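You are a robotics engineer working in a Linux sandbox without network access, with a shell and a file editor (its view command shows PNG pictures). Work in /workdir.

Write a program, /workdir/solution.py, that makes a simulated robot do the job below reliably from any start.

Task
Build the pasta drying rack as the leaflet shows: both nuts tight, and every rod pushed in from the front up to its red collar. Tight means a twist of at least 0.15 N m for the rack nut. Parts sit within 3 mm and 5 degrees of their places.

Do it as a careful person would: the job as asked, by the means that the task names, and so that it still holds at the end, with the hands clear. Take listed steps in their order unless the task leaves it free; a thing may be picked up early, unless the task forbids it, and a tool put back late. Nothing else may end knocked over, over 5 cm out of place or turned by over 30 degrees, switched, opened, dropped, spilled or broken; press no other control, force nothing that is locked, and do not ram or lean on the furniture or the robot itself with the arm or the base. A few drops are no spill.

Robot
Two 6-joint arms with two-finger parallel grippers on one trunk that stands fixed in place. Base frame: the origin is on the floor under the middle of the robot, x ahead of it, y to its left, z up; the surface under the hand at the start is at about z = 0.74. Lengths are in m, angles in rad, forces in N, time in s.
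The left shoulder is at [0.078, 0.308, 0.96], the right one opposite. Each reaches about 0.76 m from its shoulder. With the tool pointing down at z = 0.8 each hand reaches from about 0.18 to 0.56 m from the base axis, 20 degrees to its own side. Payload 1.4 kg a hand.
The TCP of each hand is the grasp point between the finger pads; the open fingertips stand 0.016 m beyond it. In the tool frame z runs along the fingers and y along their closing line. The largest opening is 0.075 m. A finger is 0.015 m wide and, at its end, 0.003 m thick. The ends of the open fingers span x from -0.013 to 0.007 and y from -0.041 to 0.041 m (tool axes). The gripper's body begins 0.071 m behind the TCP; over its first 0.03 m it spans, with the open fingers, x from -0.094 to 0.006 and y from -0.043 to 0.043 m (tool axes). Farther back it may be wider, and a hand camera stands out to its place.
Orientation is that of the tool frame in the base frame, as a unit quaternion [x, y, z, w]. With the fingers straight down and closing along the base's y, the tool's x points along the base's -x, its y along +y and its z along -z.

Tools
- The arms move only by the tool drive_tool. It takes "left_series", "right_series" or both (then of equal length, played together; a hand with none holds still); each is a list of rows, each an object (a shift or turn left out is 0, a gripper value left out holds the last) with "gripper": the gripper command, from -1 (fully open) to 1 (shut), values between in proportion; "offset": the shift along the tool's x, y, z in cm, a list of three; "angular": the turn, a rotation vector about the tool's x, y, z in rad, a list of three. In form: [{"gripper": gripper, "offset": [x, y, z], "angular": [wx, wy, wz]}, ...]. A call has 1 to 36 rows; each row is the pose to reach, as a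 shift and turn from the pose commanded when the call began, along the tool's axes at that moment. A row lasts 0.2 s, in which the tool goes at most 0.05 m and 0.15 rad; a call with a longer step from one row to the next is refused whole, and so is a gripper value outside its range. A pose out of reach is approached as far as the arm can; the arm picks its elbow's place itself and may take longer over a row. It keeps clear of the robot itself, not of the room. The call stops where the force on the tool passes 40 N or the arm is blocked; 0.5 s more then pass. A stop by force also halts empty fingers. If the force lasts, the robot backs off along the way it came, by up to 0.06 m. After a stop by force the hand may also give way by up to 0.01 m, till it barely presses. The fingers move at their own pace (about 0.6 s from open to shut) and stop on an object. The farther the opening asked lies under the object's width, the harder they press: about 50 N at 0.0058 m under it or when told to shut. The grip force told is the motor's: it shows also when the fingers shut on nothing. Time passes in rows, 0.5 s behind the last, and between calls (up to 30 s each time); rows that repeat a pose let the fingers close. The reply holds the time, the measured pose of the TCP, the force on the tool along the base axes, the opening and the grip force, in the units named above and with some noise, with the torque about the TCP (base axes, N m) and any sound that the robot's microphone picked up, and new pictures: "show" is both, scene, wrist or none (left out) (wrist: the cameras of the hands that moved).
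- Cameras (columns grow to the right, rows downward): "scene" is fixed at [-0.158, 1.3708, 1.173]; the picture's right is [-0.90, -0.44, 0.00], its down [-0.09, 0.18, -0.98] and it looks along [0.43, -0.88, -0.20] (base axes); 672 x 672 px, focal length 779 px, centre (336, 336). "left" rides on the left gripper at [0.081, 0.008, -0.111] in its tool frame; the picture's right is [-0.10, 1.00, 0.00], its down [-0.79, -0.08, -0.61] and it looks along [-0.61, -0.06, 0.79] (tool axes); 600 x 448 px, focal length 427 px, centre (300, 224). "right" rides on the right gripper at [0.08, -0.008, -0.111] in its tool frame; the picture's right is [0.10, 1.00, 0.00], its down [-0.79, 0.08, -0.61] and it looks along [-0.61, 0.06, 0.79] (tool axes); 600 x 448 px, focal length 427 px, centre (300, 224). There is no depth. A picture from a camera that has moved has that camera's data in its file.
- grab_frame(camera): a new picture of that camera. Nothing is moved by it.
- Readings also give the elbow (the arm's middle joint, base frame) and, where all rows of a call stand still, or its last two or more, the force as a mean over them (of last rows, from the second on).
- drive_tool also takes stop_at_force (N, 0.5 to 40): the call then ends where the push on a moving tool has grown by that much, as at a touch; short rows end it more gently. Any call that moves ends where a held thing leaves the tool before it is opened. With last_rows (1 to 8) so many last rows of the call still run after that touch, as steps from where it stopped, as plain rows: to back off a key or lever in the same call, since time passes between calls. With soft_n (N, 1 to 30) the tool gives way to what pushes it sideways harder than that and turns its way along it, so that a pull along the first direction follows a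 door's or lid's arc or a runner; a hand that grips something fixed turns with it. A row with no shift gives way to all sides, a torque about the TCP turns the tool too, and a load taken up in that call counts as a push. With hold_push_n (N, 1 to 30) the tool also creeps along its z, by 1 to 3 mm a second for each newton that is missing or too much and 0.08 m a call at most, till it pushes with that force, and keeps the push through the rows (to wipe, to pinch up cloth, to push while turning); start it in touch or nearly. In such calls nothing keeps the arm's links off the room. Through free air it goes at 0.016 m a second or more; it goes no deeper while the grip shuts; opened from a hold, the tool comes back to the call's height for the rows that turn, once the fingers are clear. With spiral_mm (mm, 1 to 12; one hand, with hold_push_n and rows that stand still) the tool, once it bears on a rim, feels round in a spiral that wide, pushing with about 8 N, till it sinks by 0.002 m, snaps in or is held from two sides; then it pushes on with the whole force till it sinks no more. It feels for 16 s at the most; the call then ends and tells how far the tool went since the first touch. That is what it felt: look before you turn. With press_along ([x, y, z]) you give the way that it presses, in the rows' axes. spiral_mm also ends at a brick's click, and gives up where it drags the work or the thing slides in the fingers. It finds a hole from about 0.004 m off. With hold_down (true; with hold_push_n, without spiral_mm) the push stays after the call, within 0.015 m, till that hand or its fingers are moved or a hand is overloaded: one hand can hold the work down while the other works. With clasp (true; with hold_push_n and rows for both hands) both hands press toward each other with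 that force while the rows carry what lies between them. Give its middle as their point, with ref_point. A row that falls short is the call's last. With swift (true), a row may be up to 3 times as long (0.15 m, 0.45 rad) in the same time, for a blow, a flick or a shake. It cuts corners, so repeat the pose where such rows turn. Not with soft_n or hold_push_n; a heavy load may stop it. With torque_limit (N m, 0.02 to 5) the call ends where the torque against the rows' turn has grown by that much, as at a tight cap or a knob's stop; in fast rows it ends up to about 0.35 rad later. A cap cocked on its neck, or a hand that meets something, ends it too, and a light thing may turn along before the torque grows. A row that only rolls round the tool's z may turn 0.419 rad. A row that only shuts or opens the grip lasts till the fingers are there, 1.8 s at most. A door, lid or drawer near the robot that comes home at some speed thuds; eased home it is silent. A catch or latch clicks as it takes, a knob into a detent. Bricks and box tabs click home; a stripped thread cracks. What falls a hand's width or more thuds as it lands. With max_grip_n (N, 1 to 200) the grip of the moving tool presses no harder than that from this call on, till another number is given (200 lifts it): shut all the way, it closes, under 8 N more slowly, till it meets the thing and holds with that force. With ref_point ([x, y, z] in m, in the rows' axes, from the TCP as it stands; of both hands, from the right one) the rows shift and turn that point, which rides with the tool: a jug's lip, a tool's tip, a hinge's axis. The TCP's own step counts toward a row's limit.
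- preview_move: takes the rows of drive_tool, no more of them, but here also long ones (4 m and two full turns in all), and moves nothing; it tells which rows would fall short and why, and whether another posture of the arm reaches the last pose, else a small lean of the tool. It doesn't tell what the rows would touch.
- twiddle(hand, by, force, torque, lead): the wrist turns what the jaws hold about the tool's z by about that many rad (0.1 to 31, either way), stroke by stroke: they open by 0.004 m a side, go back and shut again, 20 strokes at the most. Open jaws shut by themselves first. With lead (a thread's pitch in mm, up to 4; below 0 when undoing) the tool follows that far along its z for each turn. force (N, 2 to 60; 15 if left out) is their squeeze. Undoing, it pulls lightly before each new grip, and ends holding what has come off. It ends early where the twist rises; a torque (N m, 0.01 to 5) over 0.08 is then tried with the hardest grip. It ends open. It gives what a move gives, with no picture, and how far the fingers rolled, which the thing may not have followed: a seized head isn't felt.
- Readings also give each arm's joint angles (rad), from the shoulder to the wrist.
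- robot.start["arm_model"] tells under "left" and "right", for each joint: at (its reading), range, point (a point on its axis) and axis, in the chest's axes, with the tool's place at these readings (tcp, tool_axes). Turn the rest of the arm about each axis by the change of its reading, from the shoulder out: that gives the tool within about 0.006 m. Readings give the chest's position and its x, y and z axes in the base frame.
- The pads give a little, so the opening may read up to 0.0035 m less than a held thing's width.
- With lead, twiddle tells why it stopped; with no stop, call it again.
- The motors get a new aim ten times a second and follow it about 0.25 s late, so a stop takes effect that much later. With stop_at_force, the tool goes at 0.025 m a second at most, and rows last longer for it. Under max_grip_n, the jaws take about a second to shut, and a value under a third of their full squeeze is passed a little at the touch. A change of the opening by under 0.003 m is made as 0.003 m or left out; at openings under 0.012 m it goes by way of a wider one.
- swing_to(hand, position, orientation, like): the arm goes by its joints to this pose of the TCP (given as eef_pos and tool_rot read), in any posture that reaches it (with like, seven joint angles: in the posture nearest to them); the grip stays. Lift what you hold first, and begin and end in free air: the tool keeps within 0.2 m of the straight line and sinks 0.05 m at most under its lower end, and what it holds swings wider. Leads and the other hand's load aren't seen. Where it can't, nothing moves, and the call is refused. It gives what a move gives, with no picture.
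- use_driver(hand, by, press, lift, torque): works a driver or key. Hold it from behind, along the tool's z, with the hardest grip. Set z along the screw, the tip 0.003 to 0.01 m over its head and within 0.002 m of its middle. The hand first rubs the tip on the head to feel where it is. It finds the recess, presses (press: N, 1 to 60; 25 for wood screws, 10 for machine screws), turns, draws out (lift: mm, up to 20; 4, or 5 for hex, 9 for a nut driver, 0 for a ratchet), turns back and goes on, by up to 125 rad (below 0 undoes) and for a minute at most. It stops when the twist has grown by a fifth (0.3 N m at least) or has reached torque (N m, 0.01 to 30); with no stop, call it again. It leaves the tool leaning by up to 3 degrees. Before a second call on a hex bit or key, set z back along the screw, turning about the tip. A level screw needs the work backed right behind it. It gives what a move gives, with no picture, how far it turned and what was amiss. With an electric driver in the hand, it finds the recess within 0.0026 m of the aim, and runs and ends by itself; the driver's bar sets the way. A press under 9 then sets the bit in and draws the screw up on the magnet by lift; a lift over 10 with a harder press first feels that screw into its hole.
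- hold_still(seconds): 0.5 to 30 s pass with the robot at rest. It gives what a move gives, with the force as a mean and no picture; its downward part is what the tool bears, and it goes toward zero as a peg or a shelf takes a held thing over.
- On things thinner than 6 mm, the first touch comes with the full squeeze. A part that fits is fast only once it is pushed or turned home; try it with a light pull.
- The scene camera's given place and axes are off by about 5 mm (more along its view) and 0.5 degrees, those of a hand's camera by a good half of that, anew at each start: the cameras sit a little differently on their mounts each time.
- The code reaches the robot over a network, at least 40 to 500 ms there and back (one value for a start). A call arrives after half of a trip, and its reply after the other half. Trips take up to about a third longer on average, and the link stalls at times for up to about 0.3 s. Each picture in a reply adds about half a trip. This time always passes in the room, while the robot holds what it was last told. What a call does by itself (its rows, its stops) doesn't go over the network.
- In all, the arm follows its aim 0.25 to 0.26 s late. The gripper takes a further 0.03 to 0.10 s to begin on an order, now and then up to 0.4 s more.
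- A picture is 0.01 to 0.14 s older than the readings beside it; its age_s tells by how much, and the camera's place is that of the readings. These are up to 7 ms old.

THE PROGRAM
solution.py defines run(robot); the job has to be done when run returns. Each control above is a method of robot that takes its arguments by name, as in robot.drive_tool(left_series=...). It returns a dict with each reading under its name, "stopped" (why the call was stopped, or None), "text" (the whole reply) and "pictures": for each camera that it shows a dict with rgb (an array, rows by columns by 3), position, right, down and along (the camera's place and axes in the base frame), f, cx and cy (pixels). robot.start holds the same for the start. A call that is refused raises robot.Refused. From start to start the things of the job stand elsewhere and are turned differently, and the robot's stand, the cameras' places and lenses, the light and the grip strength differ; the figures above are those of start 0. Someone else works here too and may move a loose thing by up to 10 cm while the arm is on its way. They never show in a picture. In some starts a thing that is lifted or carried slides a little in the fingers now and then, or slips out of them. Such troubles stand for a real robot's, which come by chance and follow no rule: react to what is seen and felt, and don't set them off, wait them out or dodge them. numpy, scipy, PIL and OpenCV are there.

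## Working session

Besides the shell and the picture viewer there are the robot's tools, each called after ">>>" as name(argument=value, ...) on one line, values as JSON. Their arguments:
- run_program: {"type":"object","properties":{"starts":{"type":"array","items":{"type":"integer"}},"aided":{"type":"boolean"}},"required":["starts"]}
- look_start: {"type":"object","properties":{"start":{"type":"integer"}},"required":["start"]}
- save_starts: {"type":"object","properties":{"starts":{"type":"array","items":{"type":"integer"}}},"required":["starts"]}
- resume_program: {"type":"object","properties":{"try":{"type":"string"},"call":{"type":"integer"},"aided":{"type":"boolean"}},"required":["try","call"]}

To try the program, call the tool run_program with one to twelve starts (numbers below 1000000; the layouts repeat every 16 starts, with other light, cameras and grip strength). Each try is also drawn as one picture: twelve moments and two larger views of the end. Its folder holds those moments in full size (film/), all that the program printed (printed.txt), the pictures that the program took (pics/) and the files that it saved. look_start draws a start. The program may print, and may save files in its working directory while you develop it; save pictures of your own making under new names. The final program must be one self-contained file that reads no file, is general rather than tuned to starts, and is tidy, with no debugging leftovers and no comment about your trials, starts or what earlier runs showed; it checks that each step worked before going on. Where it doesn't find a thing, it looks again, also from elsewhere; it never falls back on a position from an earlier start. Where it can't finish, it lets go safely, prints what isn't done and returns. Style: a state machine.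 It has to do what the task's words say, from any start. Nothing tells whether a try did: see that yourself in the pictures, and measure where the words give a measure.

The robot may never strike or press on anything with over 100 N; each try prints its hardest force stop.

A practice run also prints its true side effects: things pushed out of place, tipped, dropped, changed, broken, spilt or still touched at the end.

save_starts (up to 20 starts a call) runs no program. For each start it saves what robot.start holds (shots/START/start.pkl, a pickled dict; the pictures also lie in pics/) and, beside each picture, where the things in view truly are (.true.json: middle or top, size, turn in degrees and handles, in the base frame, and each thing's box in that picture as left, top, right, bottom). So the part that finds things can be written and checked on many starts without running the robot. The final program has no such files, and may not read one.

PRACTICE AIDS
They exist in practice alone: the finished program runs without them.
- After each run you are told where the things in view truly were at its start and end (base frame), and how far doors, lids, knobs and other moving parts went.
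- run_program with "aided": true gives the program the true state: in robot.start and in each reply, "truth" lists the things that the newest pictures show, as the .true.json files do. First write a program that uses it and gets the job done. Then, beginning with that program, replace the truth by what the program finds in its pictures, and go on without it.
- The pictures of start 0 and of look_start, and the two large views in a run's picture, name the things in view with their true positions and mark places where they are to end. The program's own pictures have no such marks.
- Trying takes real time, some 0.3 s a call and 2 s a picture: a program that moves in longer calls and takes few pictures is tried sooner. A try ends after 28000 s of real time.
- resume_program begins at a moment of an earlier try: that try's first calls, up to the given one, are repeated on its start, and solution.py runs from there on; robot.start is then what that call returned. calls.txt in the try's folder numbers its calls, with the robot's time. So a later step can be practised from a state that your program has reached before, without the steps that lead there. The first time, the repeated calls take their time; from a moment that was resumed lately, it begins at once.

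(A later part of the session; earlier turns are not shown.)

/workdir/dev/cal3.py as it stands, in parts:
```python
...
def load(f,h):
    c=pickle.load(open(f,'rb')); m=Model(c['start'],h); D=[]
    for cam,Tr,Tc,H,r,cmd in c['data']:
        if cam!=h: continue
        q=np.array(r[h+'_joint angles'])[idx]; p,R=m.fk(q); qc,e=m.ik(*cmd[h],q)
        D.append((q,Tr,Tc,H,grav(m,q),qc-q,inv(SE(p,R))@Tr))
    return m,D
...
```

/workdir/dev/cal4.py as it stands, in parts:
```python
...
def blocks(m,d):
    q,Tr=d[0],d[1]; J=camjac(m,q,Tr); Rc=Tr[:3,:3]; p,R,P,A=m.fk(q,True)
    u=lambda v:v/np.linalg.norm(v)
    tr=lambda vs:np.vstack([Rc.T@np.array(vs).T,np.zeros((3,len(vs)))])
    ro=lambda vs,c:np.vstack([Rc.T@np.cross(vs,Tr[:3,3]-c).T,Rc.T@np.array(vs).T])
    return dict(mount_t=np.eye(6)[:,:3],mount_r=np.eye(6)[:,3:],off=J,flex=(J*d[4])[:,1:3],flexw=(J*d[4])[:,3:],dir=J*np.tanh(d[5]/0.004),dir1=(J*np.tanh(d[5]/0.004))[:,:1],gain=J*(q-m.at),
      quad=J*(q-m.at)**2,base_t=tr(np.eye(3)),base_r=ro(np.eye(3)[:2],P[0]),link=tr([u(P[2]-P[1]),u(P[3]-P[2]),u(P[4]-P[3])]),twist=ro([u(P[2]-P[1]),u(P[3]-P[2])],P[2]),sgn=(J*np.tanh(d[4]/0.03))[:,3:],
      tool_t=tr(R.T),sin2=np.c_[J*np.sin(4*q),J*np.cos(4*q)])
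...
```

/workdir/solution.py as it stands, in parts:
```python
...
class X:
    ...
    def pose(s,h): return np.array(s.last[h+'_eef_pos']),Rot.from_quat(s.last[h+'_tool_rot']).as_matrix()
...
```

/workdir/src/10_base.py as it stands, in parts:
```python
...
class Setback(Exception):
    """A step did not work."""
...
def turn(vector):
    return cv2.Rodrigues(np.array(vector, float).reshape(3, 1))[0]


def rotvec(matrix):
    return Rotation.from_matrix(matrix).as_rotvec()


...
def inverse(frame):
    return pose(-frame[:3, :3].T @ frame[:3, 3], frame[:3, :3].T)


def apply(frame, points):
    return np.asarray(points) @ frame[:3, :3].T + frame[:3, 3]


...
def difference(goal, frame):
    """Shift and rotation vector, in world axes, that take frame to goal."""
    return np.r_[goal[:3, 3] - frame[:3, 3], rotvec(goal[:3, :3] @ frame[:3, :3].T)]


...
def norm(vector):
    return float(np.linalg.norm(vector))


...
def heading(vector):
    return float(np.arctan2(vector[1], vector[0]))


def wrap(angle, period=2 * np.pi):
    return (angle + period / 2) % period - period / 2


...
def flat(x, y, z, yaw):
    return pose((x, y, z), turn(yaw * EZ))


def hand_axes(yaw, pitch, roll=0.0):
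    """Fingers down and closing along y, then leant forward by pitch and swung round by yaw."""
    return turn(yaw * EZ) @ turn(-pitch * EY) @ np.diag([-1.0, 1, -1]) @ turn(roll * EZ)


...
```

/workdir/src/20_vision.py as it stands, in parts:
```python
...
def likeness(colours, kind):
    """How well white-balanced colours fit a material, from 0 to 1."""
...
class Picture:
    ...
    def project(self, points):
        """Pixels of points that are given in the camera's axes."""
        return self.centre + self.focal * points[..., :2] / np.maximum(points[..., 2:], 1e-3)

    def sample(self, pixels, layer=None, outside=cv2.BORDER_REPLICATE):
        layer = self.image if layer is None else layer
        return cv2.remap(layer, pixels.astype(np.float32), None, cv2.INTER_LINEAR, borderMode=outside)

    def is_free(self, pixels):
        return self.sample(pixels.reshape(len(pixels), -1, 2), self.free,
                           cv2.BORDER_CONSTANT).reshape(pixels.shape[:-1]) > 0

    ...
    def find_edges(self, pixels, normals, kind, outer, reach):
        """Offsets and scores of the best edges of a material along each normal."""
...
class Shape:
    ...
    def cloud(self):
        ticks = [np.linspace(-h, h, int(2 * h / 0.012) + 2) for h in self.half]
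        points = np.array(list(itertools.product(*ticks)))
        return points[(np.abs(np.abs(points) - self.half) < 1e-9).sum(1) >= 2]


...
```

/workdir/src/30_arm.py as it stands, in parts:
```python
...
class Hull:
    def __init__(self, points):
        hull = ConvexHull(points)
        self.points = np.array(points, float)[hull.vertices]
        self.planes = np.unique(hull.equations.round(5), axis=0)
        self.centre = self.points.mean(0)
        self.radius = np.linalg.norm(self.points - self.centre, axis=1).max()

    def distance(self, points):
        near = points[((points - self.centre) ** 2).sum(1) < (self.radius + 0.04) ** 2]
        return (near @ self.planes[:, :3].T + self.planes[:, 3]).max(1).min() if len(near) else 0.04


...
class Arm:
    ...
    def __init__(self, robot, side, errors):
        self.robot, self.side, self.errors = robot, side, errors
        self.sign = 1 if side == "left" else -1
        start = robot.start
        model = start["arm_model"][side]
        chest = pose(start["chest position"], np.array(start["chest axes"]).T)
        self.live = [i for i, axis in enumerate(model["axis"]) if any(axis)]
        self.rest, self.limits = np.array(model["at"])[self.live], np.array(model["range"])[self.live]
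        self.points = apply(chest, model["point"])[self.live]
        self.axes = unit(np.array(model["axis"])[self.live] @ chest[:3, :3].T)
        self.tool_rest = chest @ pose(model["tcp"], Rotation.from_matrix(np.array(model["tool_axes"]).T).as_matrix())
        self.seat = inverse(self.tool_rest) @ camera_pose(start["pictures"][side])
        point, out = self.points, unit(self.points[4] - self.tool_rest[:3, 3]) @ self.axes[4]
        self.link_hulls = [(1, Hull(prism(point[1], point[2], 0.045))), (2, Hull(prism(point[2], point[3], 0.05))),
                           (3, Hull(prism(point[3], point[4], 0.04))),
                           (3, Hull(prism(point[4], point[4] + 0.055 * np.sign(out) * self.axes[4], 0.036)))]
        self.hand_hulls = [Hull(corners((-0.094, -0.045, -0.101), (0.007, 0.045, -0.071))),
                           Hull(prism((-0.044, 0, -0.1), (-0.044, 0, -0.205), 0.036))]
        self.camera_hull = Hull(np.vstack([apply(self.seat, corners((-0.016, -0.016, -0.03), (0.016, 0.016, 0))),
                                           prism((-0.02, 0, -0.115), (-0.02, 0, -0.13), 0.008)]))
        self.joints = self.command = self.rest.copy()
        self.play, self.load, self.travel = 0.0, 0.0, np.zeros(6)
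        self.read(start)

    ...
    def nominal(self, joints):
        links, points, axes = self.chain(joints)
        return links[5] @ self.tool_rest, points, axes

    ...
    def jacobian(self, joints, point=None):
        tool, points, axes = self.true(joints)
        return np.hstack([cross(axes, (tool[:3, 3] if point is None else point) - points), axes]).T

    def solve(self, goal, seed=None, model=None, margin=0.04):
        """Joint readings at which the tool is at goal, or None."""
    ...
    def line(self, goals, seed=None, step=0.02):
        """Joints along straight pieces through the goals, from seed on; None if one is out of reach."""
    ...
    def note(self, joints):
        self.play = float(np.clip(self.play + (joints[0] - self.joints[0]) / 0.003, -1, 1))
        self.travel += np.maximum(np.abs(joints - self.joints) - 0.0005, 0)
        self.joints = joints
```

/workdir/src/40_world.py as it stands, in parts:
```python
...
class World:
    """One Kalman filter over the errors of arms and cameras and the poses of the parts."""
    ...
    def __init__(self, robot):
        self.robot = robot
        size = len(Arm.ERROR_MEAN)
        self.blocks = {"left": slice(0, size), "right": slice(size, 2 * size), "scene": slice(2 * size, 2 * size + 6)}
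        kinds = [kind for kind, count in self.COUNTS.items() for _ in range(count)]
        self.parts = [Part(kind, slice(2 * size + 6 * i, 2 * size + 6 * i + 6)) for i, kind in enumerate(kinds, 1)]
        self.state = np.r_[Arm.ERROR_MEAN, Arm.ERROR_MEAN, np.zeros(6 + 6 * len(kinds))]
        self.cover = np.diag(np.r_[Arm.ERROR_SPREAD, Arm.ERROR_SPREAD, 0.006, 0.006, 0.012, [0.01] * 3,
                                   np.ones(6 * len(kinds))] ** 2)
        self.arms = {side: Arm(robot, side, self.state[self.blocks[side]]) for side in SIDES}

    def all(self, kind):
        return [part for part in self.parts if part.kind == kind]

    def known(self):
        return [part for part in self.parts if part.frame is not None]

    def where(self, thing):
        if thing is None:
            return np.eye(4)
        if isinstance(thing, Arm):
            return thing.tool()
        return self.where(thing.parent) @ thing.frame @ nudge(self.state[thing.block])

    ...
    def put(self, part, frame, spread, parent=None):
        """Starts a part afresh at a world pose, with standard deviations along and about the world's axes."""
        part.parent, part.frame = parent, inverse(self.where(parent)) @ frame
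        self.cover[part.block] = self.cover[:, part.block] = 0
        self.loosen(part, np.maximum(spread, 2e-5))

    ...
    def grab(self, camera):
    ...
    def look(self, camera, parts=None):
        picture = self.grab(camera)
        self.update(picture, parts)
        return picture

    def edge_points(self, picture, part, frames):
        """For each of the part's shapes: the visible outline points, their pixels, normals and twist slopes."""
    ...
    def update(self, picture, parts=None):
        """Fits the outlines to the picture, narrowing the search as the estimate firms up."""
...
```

View /tmp/a.png

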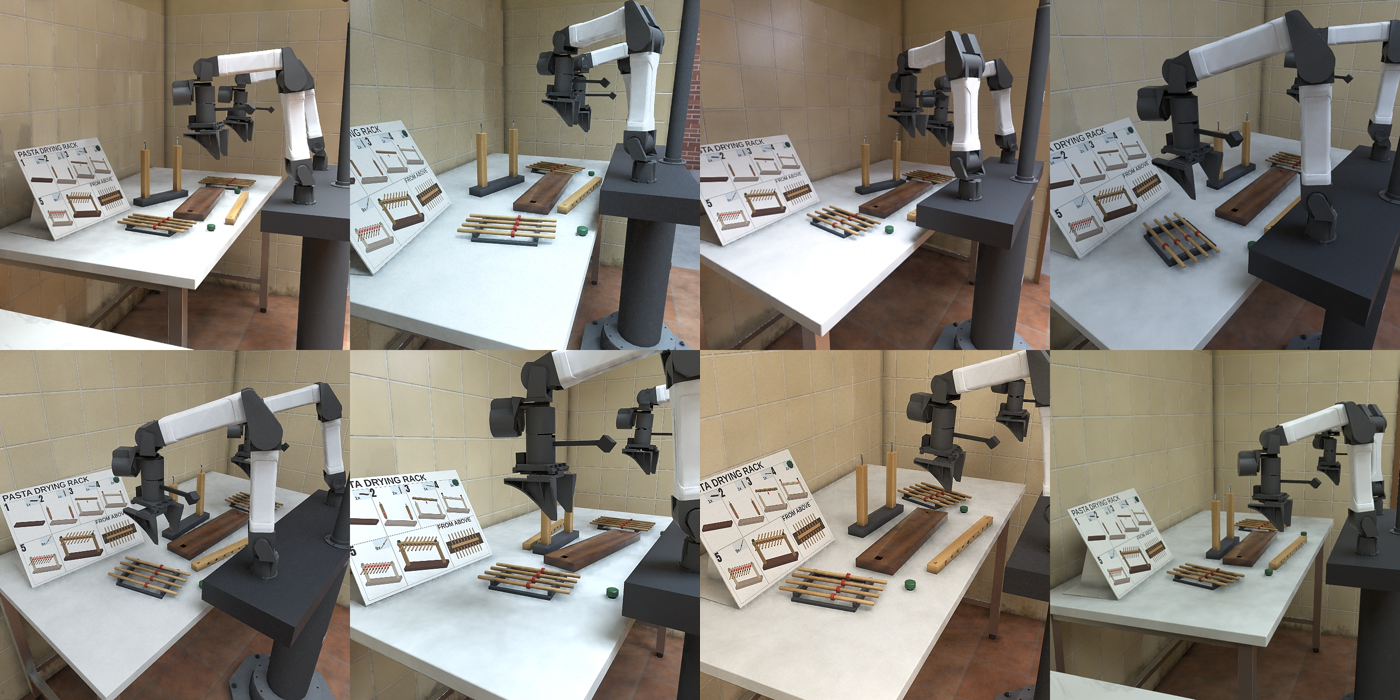

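```bash
cd /workdir/src && sed -i 's/np.ones(6 \* len(kinds))\] \*\* 2)/np.full(6 * len(kinds), 0.01)] ** 2)/' 40_world.py && python3 - <<'E'
s=open('30_arm.py').read().rstrip('\n')+'''

    def drive(self, path, opening=None, pace=1.0, lead=True, **options):
        """Follows a joint path at an eased pace, leading each joint by its friction. Returns the last reply."""
        path = np.vstack([self.joints, path])
        tools = [self.nominal(joints)[0] for joints in path]
        rows = [max(norm(change[:3]) / 0.03, norm(change[3:]) / 0.1, np.abs(b - a).max() / 0.11) + 1e-9
                for change, a, b in zip(map(difference, tools[1:], tools), path[1:], path)]
        marks = np.r_[0, np.cumsum(rows)] / pace
        count = int(np.ceil(marks[-1] + (1.2 if marks[-1] > 0.5 else 0)))
        speeds = np.minimum(1, np.minimum(np.arange(1, count + 1), np.arange(count, 0, -1)) * 0.45)
        times = np.cumsum(speeds) / speeds.sum() * marks[-1]
        aims = np.stack([np.interp(times, marks, column) for column in path.T], 1)
        ahead, commands = self.command - self.joints, []
        for before, aim in zip(np.vstack([self.joints, aims]), aims):
            share = np.clip(np.abs(aim - before) / 0.002, 0, 1)
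            ahead = (1 - share) * ahead + share * np.sign(aim - before) * self.FRICTION * lead
            commands.append(aim + ahead)
        for aim in aims[:-1]:
            self.note(aim)
        return self.send(commands + commands[-1:], opening, **options)

    def send(self, commands, opening=None, **options):
        """Sends joint commands as rows of drive_tool."""
        for first in range(0, len(commands), 36):
            origin = inverse(self.nominal(self.command)[0])
            rows = []
            for joints in commands[first:first + 36]:
                step = origin @ self.nominal(joints)[0]
                rows.append({"offset": (100 * step[:3, 3]).tolist(), "angular": rotvec(step[:3, :3]).tolist()})
                if opening is not None:
                    rows[-1]["gripper"] = float(np.clip(1 - 2 * opening / MAX_OPENING, -1, 1))
            reply = self.robot.drive_tool(**{self.side + "_series": rows}, **options)
            self.command = np.array(joints)
            self.read(reply)
            self.partner.read(reply)
            if reply["stopped"]:
                self.command = self.joints.copy()
                break
        return reply

    def set_fingers(self, opening, force=200):
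        self.send([self.command] * 3, opening, max_grip_n=force)
        return self.opening

    def settle(self, goal, point=None, close=0.0004, square=0.006, tries=8):
        """Creeps up on a goal against the joints' friction; point is where the miss is measured."""
        point = goal[:3, 3] if point is None else point
        lever = apply(inverse(goal), point)
        for count in range(tries + 1):
            tool = self.tool()
            miss = np.r_[point - apply(tool, lever), difference(goal, tool)[3:]]
            if (norm(miss[:3]) < close and norm(miss[3:]) < square) or count == tries:
                return norm(miss[:3])
            step = np.linalg.lstsq(self.jacobian(self.joints, point), miss, rcond=0.01)[0]
            way, ahead = np.sign(step), self.command - self.joints
            ahead = np.where(ahead * way > 0.5 * self.FRICTION, ahead, 0.6 * way * self.FRICTION)
            self.send([np.where(np.abs(step) > 0.0005, self.joints + step + ahead, self.command)] * 2)


'''
open('30_arm.py','w').write(s)
s=open('40_world.py').read()
s=s.replace("for side in SIDES}\n","for side in SIDES}\n        for side, other in (SIDES, SIDES[::-1]):\n            self.arms[side].partner = self.arms[other]\n",1)
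open('40_world.py','w').write(s)
s=open('30_arm.py').read()
s=s.replace("self.robot, self.side, self.errors = robot, side, errors\n","self.robot, self.side, self.errors, self.partner = robot, side, errors, None\n")
open('30_arm.py','w').write(s)
E
cat > 50_space.py <<'E'
# ---------------------------------------------------------------- free space

class Space:
    """What an arm, with whatever it carries, has to keep clear of."""
    ROBOT_STAND = [Box(None, (0.26, 0.9, 0.08), (0.035, 0, 0.82)), Box(None, (0.09, 0.09, 0.8), (-0.05, 0, 1.25))]

    def __init__(self, world, arm, ignore=(), carried=None, opening=None, partner_at=None):
        self.arm, self.opening = arm, opening
        if carried is None:
            carried = [(part, part.frame) for part in world.known() if part.parent is arm]
        self.carried = carried
        still = [part for part in world.known() if part not in ignore and part not in dict(carried)]
        frames = [world.where(part) for part in still]
        solids = [(frame @ solid.frame, solid) for part, frame in zip(still, frames) for solid in part.solids]
        solids += [(solid.frame, solid) for solid in self.ROBOT_STAND]
        self.locals = np.array([inverse(frame) for frame, _ in solids])
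        self.halves = np.array([solid.half for _, solid in solids])
        clouds = [apply(frame, part.cloud) for part, frame in zip(still, frames)]
        clouds += [apply(solid.frame, solid.cloud()) for solid in self.ROBOT_STAND]
        self.cloud = np.vstack(clouds)
        self.partner_cloud = np.vstack([apply(frame, hull.skin) for frame, hull in arm.partner.hulls(partner_at)])

    def gap_of(self, points):
        local = np.einsum("sij,nj->sni", self.locals[:, :3, :3], points) + self.locals[:, None, :3, 3]
        return min((np.abs(local) - self.halves[:, None]).max(2).min(), points[:, 2].min() - TABLE)

    def gap(self, joints):
        """The least distance between the arm or its load and anything else."""
        hulls = self.arm.hulls(joints, self.opening)
        gaps = [self.gap_of(np.vstack([apply(frame, hull.points) for frame, hull in hulls[:8] + hulls[9:]]))]
        for frame, hull in hulls:
            local = inverse(frame)
            gaps += [hull.distance(apply(local, self.cloud)), hull.distance(apply(local, self.partner_cloud)) - 0.01]
        gaps.append(hulls[8][1].distance(apply(inverse(hulls[8][0]) @ hulls[-1][0], hulls[-1][1].points)))
        for part, grip in self.carried:
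            frame = hulls[-1][0] @ grip
            points = apply(frame, part.cloud)
            gaps.append(self.gap_of(points))
            gaps += [hull.distance(apply(inverse(link), points)) for link, hull in hulls[8:10]]
            for solid in part.solids:
                local = inverse(frame @ solid.frame)
                gaps += [solid.distance(apply(local, self.cloud)).min(),
                         solid.distance(apply(local, self.partner_cloud)).min() - 0.01]
        return min(gaps)

    def least_gap(self, path):
        return min(self.gap(joints) for joints in path)

    def straight(self, start, end, margin):
        count = int(np.abs(end - start).max() / 0.04) + 2
        path = np.linspace(start, end, count)
        order = sorted(range(1, count), key=lambda i: -(i & -i))
        return list(path[1:]) if all(self.gap(path[i]) > margin for i in order) else None

    def route(self, end, margin=0.015):
        """A joint path from the arm's place to end, by way of raised and drawn-back postures if need be."""
        arm, start = self.arm, self.arm.joints
        margin = min(margin, 0.8 * self.gap(start) - 0.001, 0.8 * self.gap(end) - 0.001)
        path = self.straight(start, end, margin)
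        if path:
            return path
        random = np.random.default_rng(0)
        trees = [[(start, [])], [(end, [])]]
        for count in range(600):
            grown, other = trees[count % 2], trees[1 - count % 2]
            joints, way = grown[random.integers(len(grown)) if count > 40 else 0]
            shift = random.normal(0, 0.04, 3) + [-0.03, 0, 0.04]
            step = np.linalg.lstsq(arm.jacobian(joints), np.r_[shift, random.normal(0, 0.1, 3)], rcond=0.05)[0]
            via = np.clip(joints + step * min(1, 0.6 / np.abs(step).max()), *(arm.limits + [0.04, -0.04]).T)
            leg = self.gap(via) > margin and self.straight(joints, via, margin)
            if not leg:
                continue
            grown.append((via, way + leg))
            goal, back = min(other, key=lambda node: norm(node[0] - via) + 0.02 * len(node[1]))
            bridge = self.straight(via, goal, margin)
            if bridge:
                path = [grown[0][0]] + way + leg + bridge[:-1] + back[::-1] + [other[0][0]]
                return (path if count % 2 == 0 else path[::-1])[1:]
        raise Setback("no free way for the %s arm" % arm.side)


# ---------------------------------------------------------------- finding things

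class Map:
    """What several pictures agree on, seen from above."""
    CELL, LOW, SHAPE = 0.0025, np.array([0.12, -0.7]), (280, 600)

    def __init__(self, pictures):
        self.pictures = pictures
        self.cells = np.moveaxis(np.indices(self.SHAPE), 0, -1) * self.CELL + self.LOW
        self.layers = {}

    def evidence(self, kind, height):
        """From -1 (no picture shows the material there) to 1 (all do)."""
        if (kind, height) not in self.layers:
            points = np.dstack([self.cells, np.full(self.SHAPE, height)])
            total, count = 0, 0.3
            for picture in self.pictures:
                seen = apply(inverse(picture.frame), points)
                pixels = picture.project(seen)
                share = picture.is_free(pixels) * (seen[..., 2] > 0.05) * (0.6 if picture.camera == "scene" else 1)
                total = total + share * (2 * picture.sample(pixels, likeness(picture.image, kind)) - 1)
                count = count + share
            self.layers[kind, height] = (total / count).astype(np.float32)
        return self.layers[kind, height]

    def read(self, layer, places):
        cells = ((places - self.LOW) / self.CELL)[..., ::-1].astype(np.float32)
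        return cv2.remap(layer, cells.reshape(len(cells), -1, 2), None, cv2.INTER_LINEAR).reshape(places.shape[:-1])

    def spots(self, layer, radius, least):
        """The middles of small patches, best first."""
        smooth = cv2.GaussianBlur(layer, (0, 0), radius / self.CELL / 2)
        peaks = (smooth >= cv2.dilate(smooth, np.ones((11, 11), np.uint8))) & (smooth > least)
        return self.cells[peaks][np.argsort(-smooth[peaks])]

    def bar(self, layer, length, width, places=None, ahead=0.0):
        """Score, place and yaw of the best fitting rectangle; its middle lies ahead of the place."""
        if places is None:
            places = self.cells[::2, ::2][cv2.blur(layer, (3, 3))[::2, ::2] > 0]
        if not len(places):
            return -1.0, None, None
        along = np.linspace(-0.47, 0.47, 16) * length
        inside = [(x, y * width) for x in along for y in (-0.35, 0, 0.35)]
        around = [(x, y * (width / 2 + 0.011)) for x in along for y in (-1, 1)]
        around += [(x * (length / 2 + out), y * width) for x in (-1, 1) for out in (0.008, 0.018) for y in (-0.3, 0.3)]
        offsets, best = np.array(inside + around) + [ahead, 0], (-1.0, None, None)
        for yaw in np.arange(0, 360 if ahead else 180, 2) * DEG:
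            values = self.read(layer, places[:30000, None] + offsets @ turn(yaw * EZ)[:2, :2].T)
            scores = values[:, :len(inside)].mean(1) - values[:, len(inside):].mean(1)
            if scores.max() > best[0]:
                best = float(scores.max()), places[scores.argmax()], yaw
        return best


E
cat > /workdir/dev/devwrap.py <<'E'


# ---------------------------------------------------------------- DEV ONLY
import pickle, os, sys, traceback, time
np.set_printoptions(precision=4, suppress=True, linewidth=170)
_LOG = []
def dbg(*a):
    with open('dbg.txt', 'a') as f: print(*a, file=f)
def mm(v): return (np.asarray(v) * 1000).round(1)
def dg(v): return np.degrees(v).round(2)
class Rec:
    def __init__(s, r):
        s._r = r; s.Refused = r.Refused; s.start = r.start; s.n = 0; s.last = r.start; s.truth = {}
        _LOG.append(('start', None, s._pack(r.start)))
    def _pack(s, rep):
        for t in rep.get('truth', []): s.truth.setdefault(t['name'], [])
        out = dict(rep)
        out['pictures'] = {c: dict(p, rgb=cv2.imencode('.png', p['rgb'], [cv2.IMWRITE_PNG_COMPRESSION, 1])[1]) for c, p in rep.get('pictures', {}).items()}
        return out
    def __getattr__(s, name):
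        if name.startswith('_'): raise AttributeError(name)
        def f(**kw):
            rep = getattr(s._r, name)(**kw); s.n += 1; s.last = rep
            _LOG.append((name, kw, s._pack(rep)))
            head = rep['text'].split('clock:')[0].strip()
            if name != 'grab_frame' and (rep.get('stopped') or head or 'sound' in rep['text']):
                dbg('   [call %d %s t=%s] stopped=%s | %s | %s' % (s.n, name, rep.get('clock'), rep.get('stopped'), head, [l for l in rep['text'].split('\n') if 'sound' in l]))
            return rep
        return f
    def __getstate__(s): return {'n': s.n}
    def __setstate__(s, d): s.__dict__.update(d)
def dump_job(job, name):
    class P(pickle.Pickler):
        def reducer_override(self, o):
            if isinstance(o, type) and o.__name__ in globals() and globals()[o.__name__] is o: return getattr, (_NS(), o.__name__)
            if isinstance(o, _NS): return __import__, ('_solns',)
            return NotImplemented
    with open('%s.job' % name, 'wb') as f: P(f).dump(job)
class _NS: pass
def load_job(path, robot):
    import types
    m = types.ModuleType('_solns'); m.__dict__.update(globals()); sys.modules['_solns'] = m
    job = pickle.load(open(path, 'rb')); robot.n = job.robot.n
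    job.robot = job.world.robot = robot
    for side, arm in job.world.arms.items(): arm.robot = robot; arm.errors = job.world.state[job.world.blocks[side]]
    return job
_run = globals().get('run')
def run(robot):
    r = Rec(robot); t0 = time.time()
    try: (globals().get('dev_main') or _run)(r)
    except Exception: dbg(traceback.format_exc()); print(traceback.format_exc()[-600:])
    finally:
        pickle.dump(_LOG, open('log.pkl', 'wb')); dbg('real s', round(time.time() - t0), 'calls', r.n)
E
cat > /workdir/dev/build.sh <<'E'
#!/bin/bash
# build.sh final | dev [extra files]
cd /workdir
if [ "$1" = final ]; then cat src/*.py > solution.py; else shift; cat src/*.py dev/devwrap.py "$@" > solution.py; fi
python3 -m py_compile solution.py && wc -l solution.py
E
chmod +x /workdir/dev/build.sh
python3 - <<'E'
s=open('/workdir/src/30_arm.py').read()
s=s.replace("""        self.centre = self.points.mean(0)
""","""        self.centre = self.points.mean(0)
        pairs = {tuple(sorted(pair)) for face in hull.simplices for pair in itertools.combinations(face, 2)}
        skin = np.vstack([np.linspace(points[a], points[b], int(norm(points[a] - points[b]) / 0.025) + 2)
                          for a, b in pairs])
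        self.skin = skin[np.unique((skin / 0.02).round(), axis=0, return_index=True)[1]]
""")
open('/workdir/src/30_arm.py','w').write(s)
E
cat > 60_job.py <<'E'
# ---------------------------------------------------------------- the job

LYING = np.array([0.004, 0.004, 0.0001, 0.0002, 0.0002, 2 * DEG])


class Job:
    # Where the left hand looks from: TCP, then yaw, pitch and roll in degrees. The right hand mirrors it.
    VIEWS = [((0.28, 0.40, 0.98), 0, 0, 0), ((0.27, 0.30, 0.98), -35, 10, 0), ((0.28, 0.15, 0.97), -10, 5, 0),
             ((0.30, 0.15, 0.99), 20, 25, 0), ((0.26, 0.20, 0.93), -20, -15, 0), ((0.30, 0.22, 0.94), -70, 10, 0),
             ((0.32, 0.20, 1.02), -25, 30, 30), ((0.28, 0.38, 0.93), 10, -10, -30)]
    HOME = ((0.26, 0.46, 1.0), 10, 10, 0)

    def __init__(self, robot):
        self.robot = robot
        self.world = World(robot)
        self.arms = list(self.world.arms.values())
        self.base, self.beam, self.rest = (self.world.all(kind)[0] for kind in ("base", "beam", "rest"))
        self.posts, self.nuts, self.rods = (self.world.all(kind) for kind in ("post", "nut", "rod"))

    def go(self, arm, joints, opening=None, pace=1.0, ignore=()):
        reply = arm.drive(Space(self.world, arm, ignore).route(joints), opening, pace)
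        if reply["stopped"]:
            raise Setback("the %s arm was stopped: %s" % (arm.side, reply["stopped"]))

    def view_joints(self, arm, view):
        (x, y, z), yaw, pitch, roll = view
        return arm.solve(pose((x, arm.sign * y, z), hand_axes(arm.sign * yaw * DEG, pitch * DEG, arm.sign * roll * DEG)))

    def park(self, arm):
        self.go(arm, self.view_joints(arm, self.HOME), 0.002)

    def find_base(self, plan):
        score, place, yaw = plan.bar(plan.evidence("brown", TABLE + 0.024), *BASE_SIZE[:2])
        if score > 0.5:
            yaw = np.pi / 2 + wrap(yaw - np.pi / 2, np.pi)
            self.world.put(self.base, flat(*place, TABLE + BASE_SIZE[2] / 2, yaw), LYING * [5, 5, 1, 1, 1, 2])
        dbg('base', score, place, dg(yaw))

    def find_parts(self, plan):
        world = self.world

        def new(kind, place, apart):
            return all(norm(world.where(part)[:2, 3] - place) > apart for part in world.known() if part.kind == kind)

        def spare(kind):
            return next((part for part in world.all(kind) if part.frame is None), None)

        if spare("beam"):
            score, place, yaw = plan.bar(plan.evidence("wood", TABLE + 0.018), *BEAM_SIZE[:2])
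            dbg('beam', score, place, yaw and dg(yaw))
            if score > 0.8:
                world.put(self.beam, flat(*place, TABLE + BEAM_SIZE[2] / 2, np.pi / 2 + wrap(yaw - np.pi / 2, np.pi)), LYING)
        if spare("post"):
            layers = np.array([plan.evidence("wood", TABLE + height) for height in (0.04, 0.065, 0.09, 0.13, 0.17)])
            places = plan.spots((layers.min(0) + layers.mean(0)) / 2, 0.012, 0.2)[:4]
            dbg('posts', places)
            for a, b in itertools.combinations(places, 2):
                if abs(norm(a - b) - 0.18) < 0.02 and spare("post"):
                    yaw = heading(a - b)
                    world.put(self.rest, flat(*(a + b) / 2, TABLE + REST_SIZE[2] / 2, yaw), LYING)
                    for post, place in zip(self.posts, (a, b)):
                        world.put(post, flat(*place, TABLE + REST_SIZE[2], yaw), [0.004, 0.004, 0.0005, 0.005, 0.005, DEG])
        for place in plan.spots(plan.evidence("green", TABLE + 0.014), 0.012, 0.3):
            if spare("nut") and new("nut", place, 0.025):
                world.put(spare("nut"), flat(*place, TABLE, 0), LYING)
                dbg('nut', place)
        wood = np.maximum(plan.evidence("wood", ROD_LEVEL), plan.evidence("red", ROD_LEVEL))
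        for place in plan.spots(plan.evidence("red", ROD_LEVEL), 0.005, -0.3):
            collar = (COLLAR_BACK + COLLAR_FRONT) / 2
            near = place + np.array(list(itertools.product((-0.002, 0, 0.002), repeat=2)))
            score, place, yaw = plan.bar(wood, 2 * ROD_HALF, ROD_RADIUS, near, -collar)
            frame = flat(*place, ROD_LEVEL, yaw) @ pose(-collar * EX)
            dbg('rod', score, place, dg(yaw))
            if score > 0.5 and spare("rod") and new("rod", frame[:2, 3], 0.012):
                world.put(spare("rod"), frame, [0.003, 0.003, 0.0003, 0.002, 0.002, 2 * DEG])

    def survey(self):
        world = self.world
        for arm in self.arms:
            self.go(arm, self.view_joints(arm, self.VIEWS[0]), 0.002)
        pictures = [world.grab("scene")]
        for arm in self.arms:
            self.go(arm, self.view_joints(arm, self.VIEWS[1]))
            pictures.append(world.grab(arm.side))
        self.find_base(Map(pictures))
        for picture in pictures:
            world.update(picture)
        for views in (self.VIEWS[2:5], self.VIEWS[5:] + self.VIEWS[:1]):
            for arm in self.arms:
                for view in views:
                    joints = self.view_joints(arm, view)
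                    if joints is not None and Space(world, arm).gap(joints) > 0.02:
                        self.go(arm, joints)
                        pictures.append(world.look(arm.side))
                    else: dbg('skip', view, joints)
                self.park(arm)
            pictures.append(world.look("scene"))
            self.find_parts(Map(pictures[3:]))
E
cat > /workdir/dev/hooks.py <<'E'

_update = World.update
_PICN = [0]
def draw_fit(world, picture, S=1):
    im = cv2.resize(np.clip(picture.image, 0, 255).astype(np.uint8), None, fx=S, fy=S, interpolation=cv2.INTER_CUBIC)
    cs, _ = cv2.findContours(1 - picture.free, cv2.RETR_LIST, cv2.CHAIN_APPROX_SIMPLE)
    cv2.drawContours(im, [c * S for c in cs], -1, (0, 120, 255), 1)
    frames = {part: world.where(part) for part in world.known()}
    for part in world.known():
        for shape, pixels, normals, _ in world.edge_points(picture, part, frames):
            off, sc = picture.find_edges(pixels, normals, shape.kind, shape.outer, 3)
            for u, ok in zip(pixels, ((sc > 0.2) & (np.abs(off) < 1.5)).any(1)):
                cv2.circle(im, tuple(np.round(((u + 0.5) * S - 0.5) * 16).astype(int).tolist()), int(10 * S), (0, 255, 0) if ok else (255, 0, 255), -1, cv2.LINE_AA, 4)
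    return im
def _upd(self, picture, parts=None):
    before = picture.frame.copy(); t0 = time.process_time()
    _update(self, picture, parts)
    d = difference(picture.frame, before)
    agg = {}
    for p in (self.known() if parts is None else parts):
        if p.expected: agg.setdefault(p.kind, []).append('%d/%d' % (p.matched, p.expected))
    _PICN[0] += 1
    dbg('  pic %d c%d %s jump %s %s %.1fs' % (_PICN[0], self.robot.n, picture.camera, mm(d[:3]), dg(d[3:]), time.process_time() - t0), ' '.join(k + ':' + ','.join(v) for k, v in agg.items()))
    os.makedirs('fit', exist_ok=True); cv2.imwrite('fit/%03d.jpg' % _PICN[0], draw_fit(self, picture)[..., ::-1], [cv2.IMWRITE_JPEG_QUALITY, 92])
World.update = _upd
def truth_report(job, kinds=None):
    names = {'base': 'rack base', 'beam': 'rack beam', 'post': 'rack post', 'nut': 'rack nut', 'rod': 'drying rod', 'rest': 'post rest'}
    tr = job.robot.last.get('truth', [])
    for p in job.world.known():
        if kinds and p.kind not in kinds: continue
        T = job.world.where(p); c = apply(T, {'post': (0, 0, 0.104), 'nut': (0, 0, 0.01)}.get(p.kind, (0, 0, 0)))
        cand = [t for t in tr if t['name'] == names[p.kind]]
        if cand:
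            t = min(cand, key=lambda t: norm(c - t['centre']))
            dbg('   truth', p.kind, t['centre'], t['yaw'], t['tilt'], 'est-true', mm(c - t['centre']), 'yaw', dg(heading(T[:3, 0])))
        else: dbg('   est', p.kind, c)
E
cat > /workdir/dev/x1.py <<'E'

def dev_main(robot):
    job = Job(robot); job.survey()
    job.world.look('scene'); truth_report(job)
    for a in job.arms: dbg(a.side, mm(a.errors))
    dump_job(job, 'c%d' % robot.n)
    arm = job.arms[0]; rng = np.random.default_rng(1)
    for k in range(8):
        g = pose(np.array([0.3, 0.3, 1.0]) + rng.normal(0, 0.02, 3), hand_axes(rng.normal(0, 0.2), 0.5))
        arm.drive(arm.line([g])); n = robot.n; e0 = difference(g, arm.tool())
        e = arm.settle(g); dbg('settle', mm(e0[:3]), dg(e0[3:]), robot.n - n, mm(e), dg(difference(g, arm.tool())[3:]))
E
cd /workdir && dev/build.sh dev dev/hooks.py dev/x1.py
```

```text
1102 solution.py
```

>>> run_program(starts=[0,15], aided=true)

```text
start 0: the program ran to its end; ended at 182 s after 96 calls; force stops 0; side effects: none; picture: runs/005_start0/film.png
truly, at the start (base frame, m): rack base middle [0.381, -0.014, 0.754], turned 89.0 degrees; rack post middle [0.501, 0.163, 0.87], turned -69.0 degrees; rack post middle [0.567, -0.005, 0.87], turned -69.0 degrees; rack beam middle [0.259, 0.018, 0.752], turned -95.0 degrees; drying rod middle [0.492, 0.373, 0.759], turned -105.0 degrees; drying rod middle [0.483, 0.339, 0.759], turned -105.0 degrees; drying rod middle [0.475, 0.308, 0.759], turned -105.0 degrees; drying rod middle [0.466, 0.276, 0.759], turned -105.0 degrees; drying rod middle [0.433, -0.31, 0.759], turned -105.0 degrees; drying rod middle [0.425, -0.342, 0.759], turned -105.0 degrees; drying rod middle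 [0.416, -0.374, 0.759], turned -105.0 degrees; drying rod middle [0.407, -0.406, 0.759], turned -105.0 degrees; drying rod middle [0.398, -0.439, 0.759], turned -105.0 degrees; rack nut middle [0.253, 0.316, 0.75], turned -93.0 degrees; rod cradle middle [0.479, 0.324, 0.75], turned -105.0 degrees; rod cradle middle [0.416, -0.374, 0.75], turned -105.0 degrees
truly, at the end (base frame, m): rack base middle [0.381, -0.014, 0.754], turned 89.0 degrees; rack post middle [0.501, 0.163, 0.87], turned -69.0 degrees; rack post middle [0.567, -0.005, 0.87], turned -69.0 degrees; rack beam middle [0.259, 0.018, 0.752], turned -95.0 degrees; drying rod middle [0.492, 0.373, 0.759], turned -105.0 degrees; drying rod middle [0.483, 0.339, 0.759], turned -105.0 degrees; drying rod middle [0.475, 0.308, 0.759], turned -105.0 degrees; drying rod middle [0.466, 0.276, 0.759], turned -105.0 degrees; drying rod middle [0.433, -0.31, 0.759], turned -105.0 degrees; drying rod middle [0.425, -0.342, 0.759], turned -105.0 degrees; drying rod middle [0.416, -0.374, 0.759], turned -105.0 degrees; drying rod middle [0.407, -0.406, 0.759], turned -105.0 degrees; drying rod middle [0.398, -0.439, 0.759], turned -105.0 degrees; rack nut middle [0.253, 0.316, 0.75], turned -93.0 degrees; rod cradle middle [0.416, -0.374, 0.75], turned -105.0 degrees; rod cradle middle [0.479, 0.324, 0.75], turned -105.0 degrees

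start 15: the program ran to its end; ended at 211 s after 103 calls; force stops 0; side effects: none; picture: runs/005_start15/film.png
truly, at the start (base frame, m): rack base middle [0.508, -0.013, 0.754], turned -89.0 degrees; rack post middle [0.616, 0.11, 0.87], turned -89.0 degrees; rack post middle [0.619, -0.07, 0.87], turned -89.0 degrees; rack beam middle [0.356, -0.005, 0.752], turned -95.0 degrees; drying rod middle [0.575, 0.41, 0.759], turned -104.0 degrees; drying rod middle [0.567, 0.377, 0.759], turned -104.0 degrees; drying rod middle [0.558, 0.345, 0.759], turned -104.0 degrees; drying rod middle [0.55, 0.313, 0.759], turned -104.0 degrees; drying rod middle [0.578, -0.313, 0.759], turned -100.0 degrees; drying rod middle [0.573, -0.346, 0.759], turned -100.0 degrees; drying rod middle [0.567, -0.378, 0.759], turned -100.0 degrees; drying rod middle [0.561, -0.411, 0.759], turned -100.0 degrees; drying rod middle [0.555, -0.445, 0.759], turned -100.0 degrees; rack nut middle [0.373, 0.258, 0.75], turned -109.0 degrees; rack nut middle [0.353, -0.294, 0.75], turned -152.0 degrees; rod cradle middle [0.563, 0.362, 0.75], turned -104.0 degrees
truly, at the end (base frame, m): rack base middle [0.508, -0.013, 0.754], turned -89.0 degrees; rack post middle [0.616, 0.11, 0.87], turned -89.0 degrees; rack post middle [0.619, -0.07, 0.87], turned -89.0 degrees; rack beam middle [0.356, -0.005, 0.752], turned -95.0 degrees; drying rod middle [0.575, 0.41, 0.759], turned -104.0 degrees; drying rod middle [0.567, 0.377, 0.759], turned -104.0 degrees; drying rod middle [0.558, 0.345, 0.759], turned -104.0 degrees; drying rod middle [0.55, 0.313, 0.759], turned -104.0 degrees; drying rod middle [0.578, -0.313, 0.759], turned -100.0 degrees; drying rod middle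 [0.573, -0.346, 0.759], turned -100.0 degrees; drying rod middle [0.567, -0.378, 0.759], turned -100.0 degrees; drying rod middle [0.561, -0.411, 0.759], turned -100.0 degrees; drying rod middle [0.555, -0.445, 0.759], turned -100.0 degrees; rack nut middle [0.373, 0.258, 0.75], turned -109.0 degrees; rack nut middle [0.353, -0.294, 0.75], turned -152.0 degrees; rod cradle middle [0.563, 0.362, 0.75], turned -104.0 degrees
```

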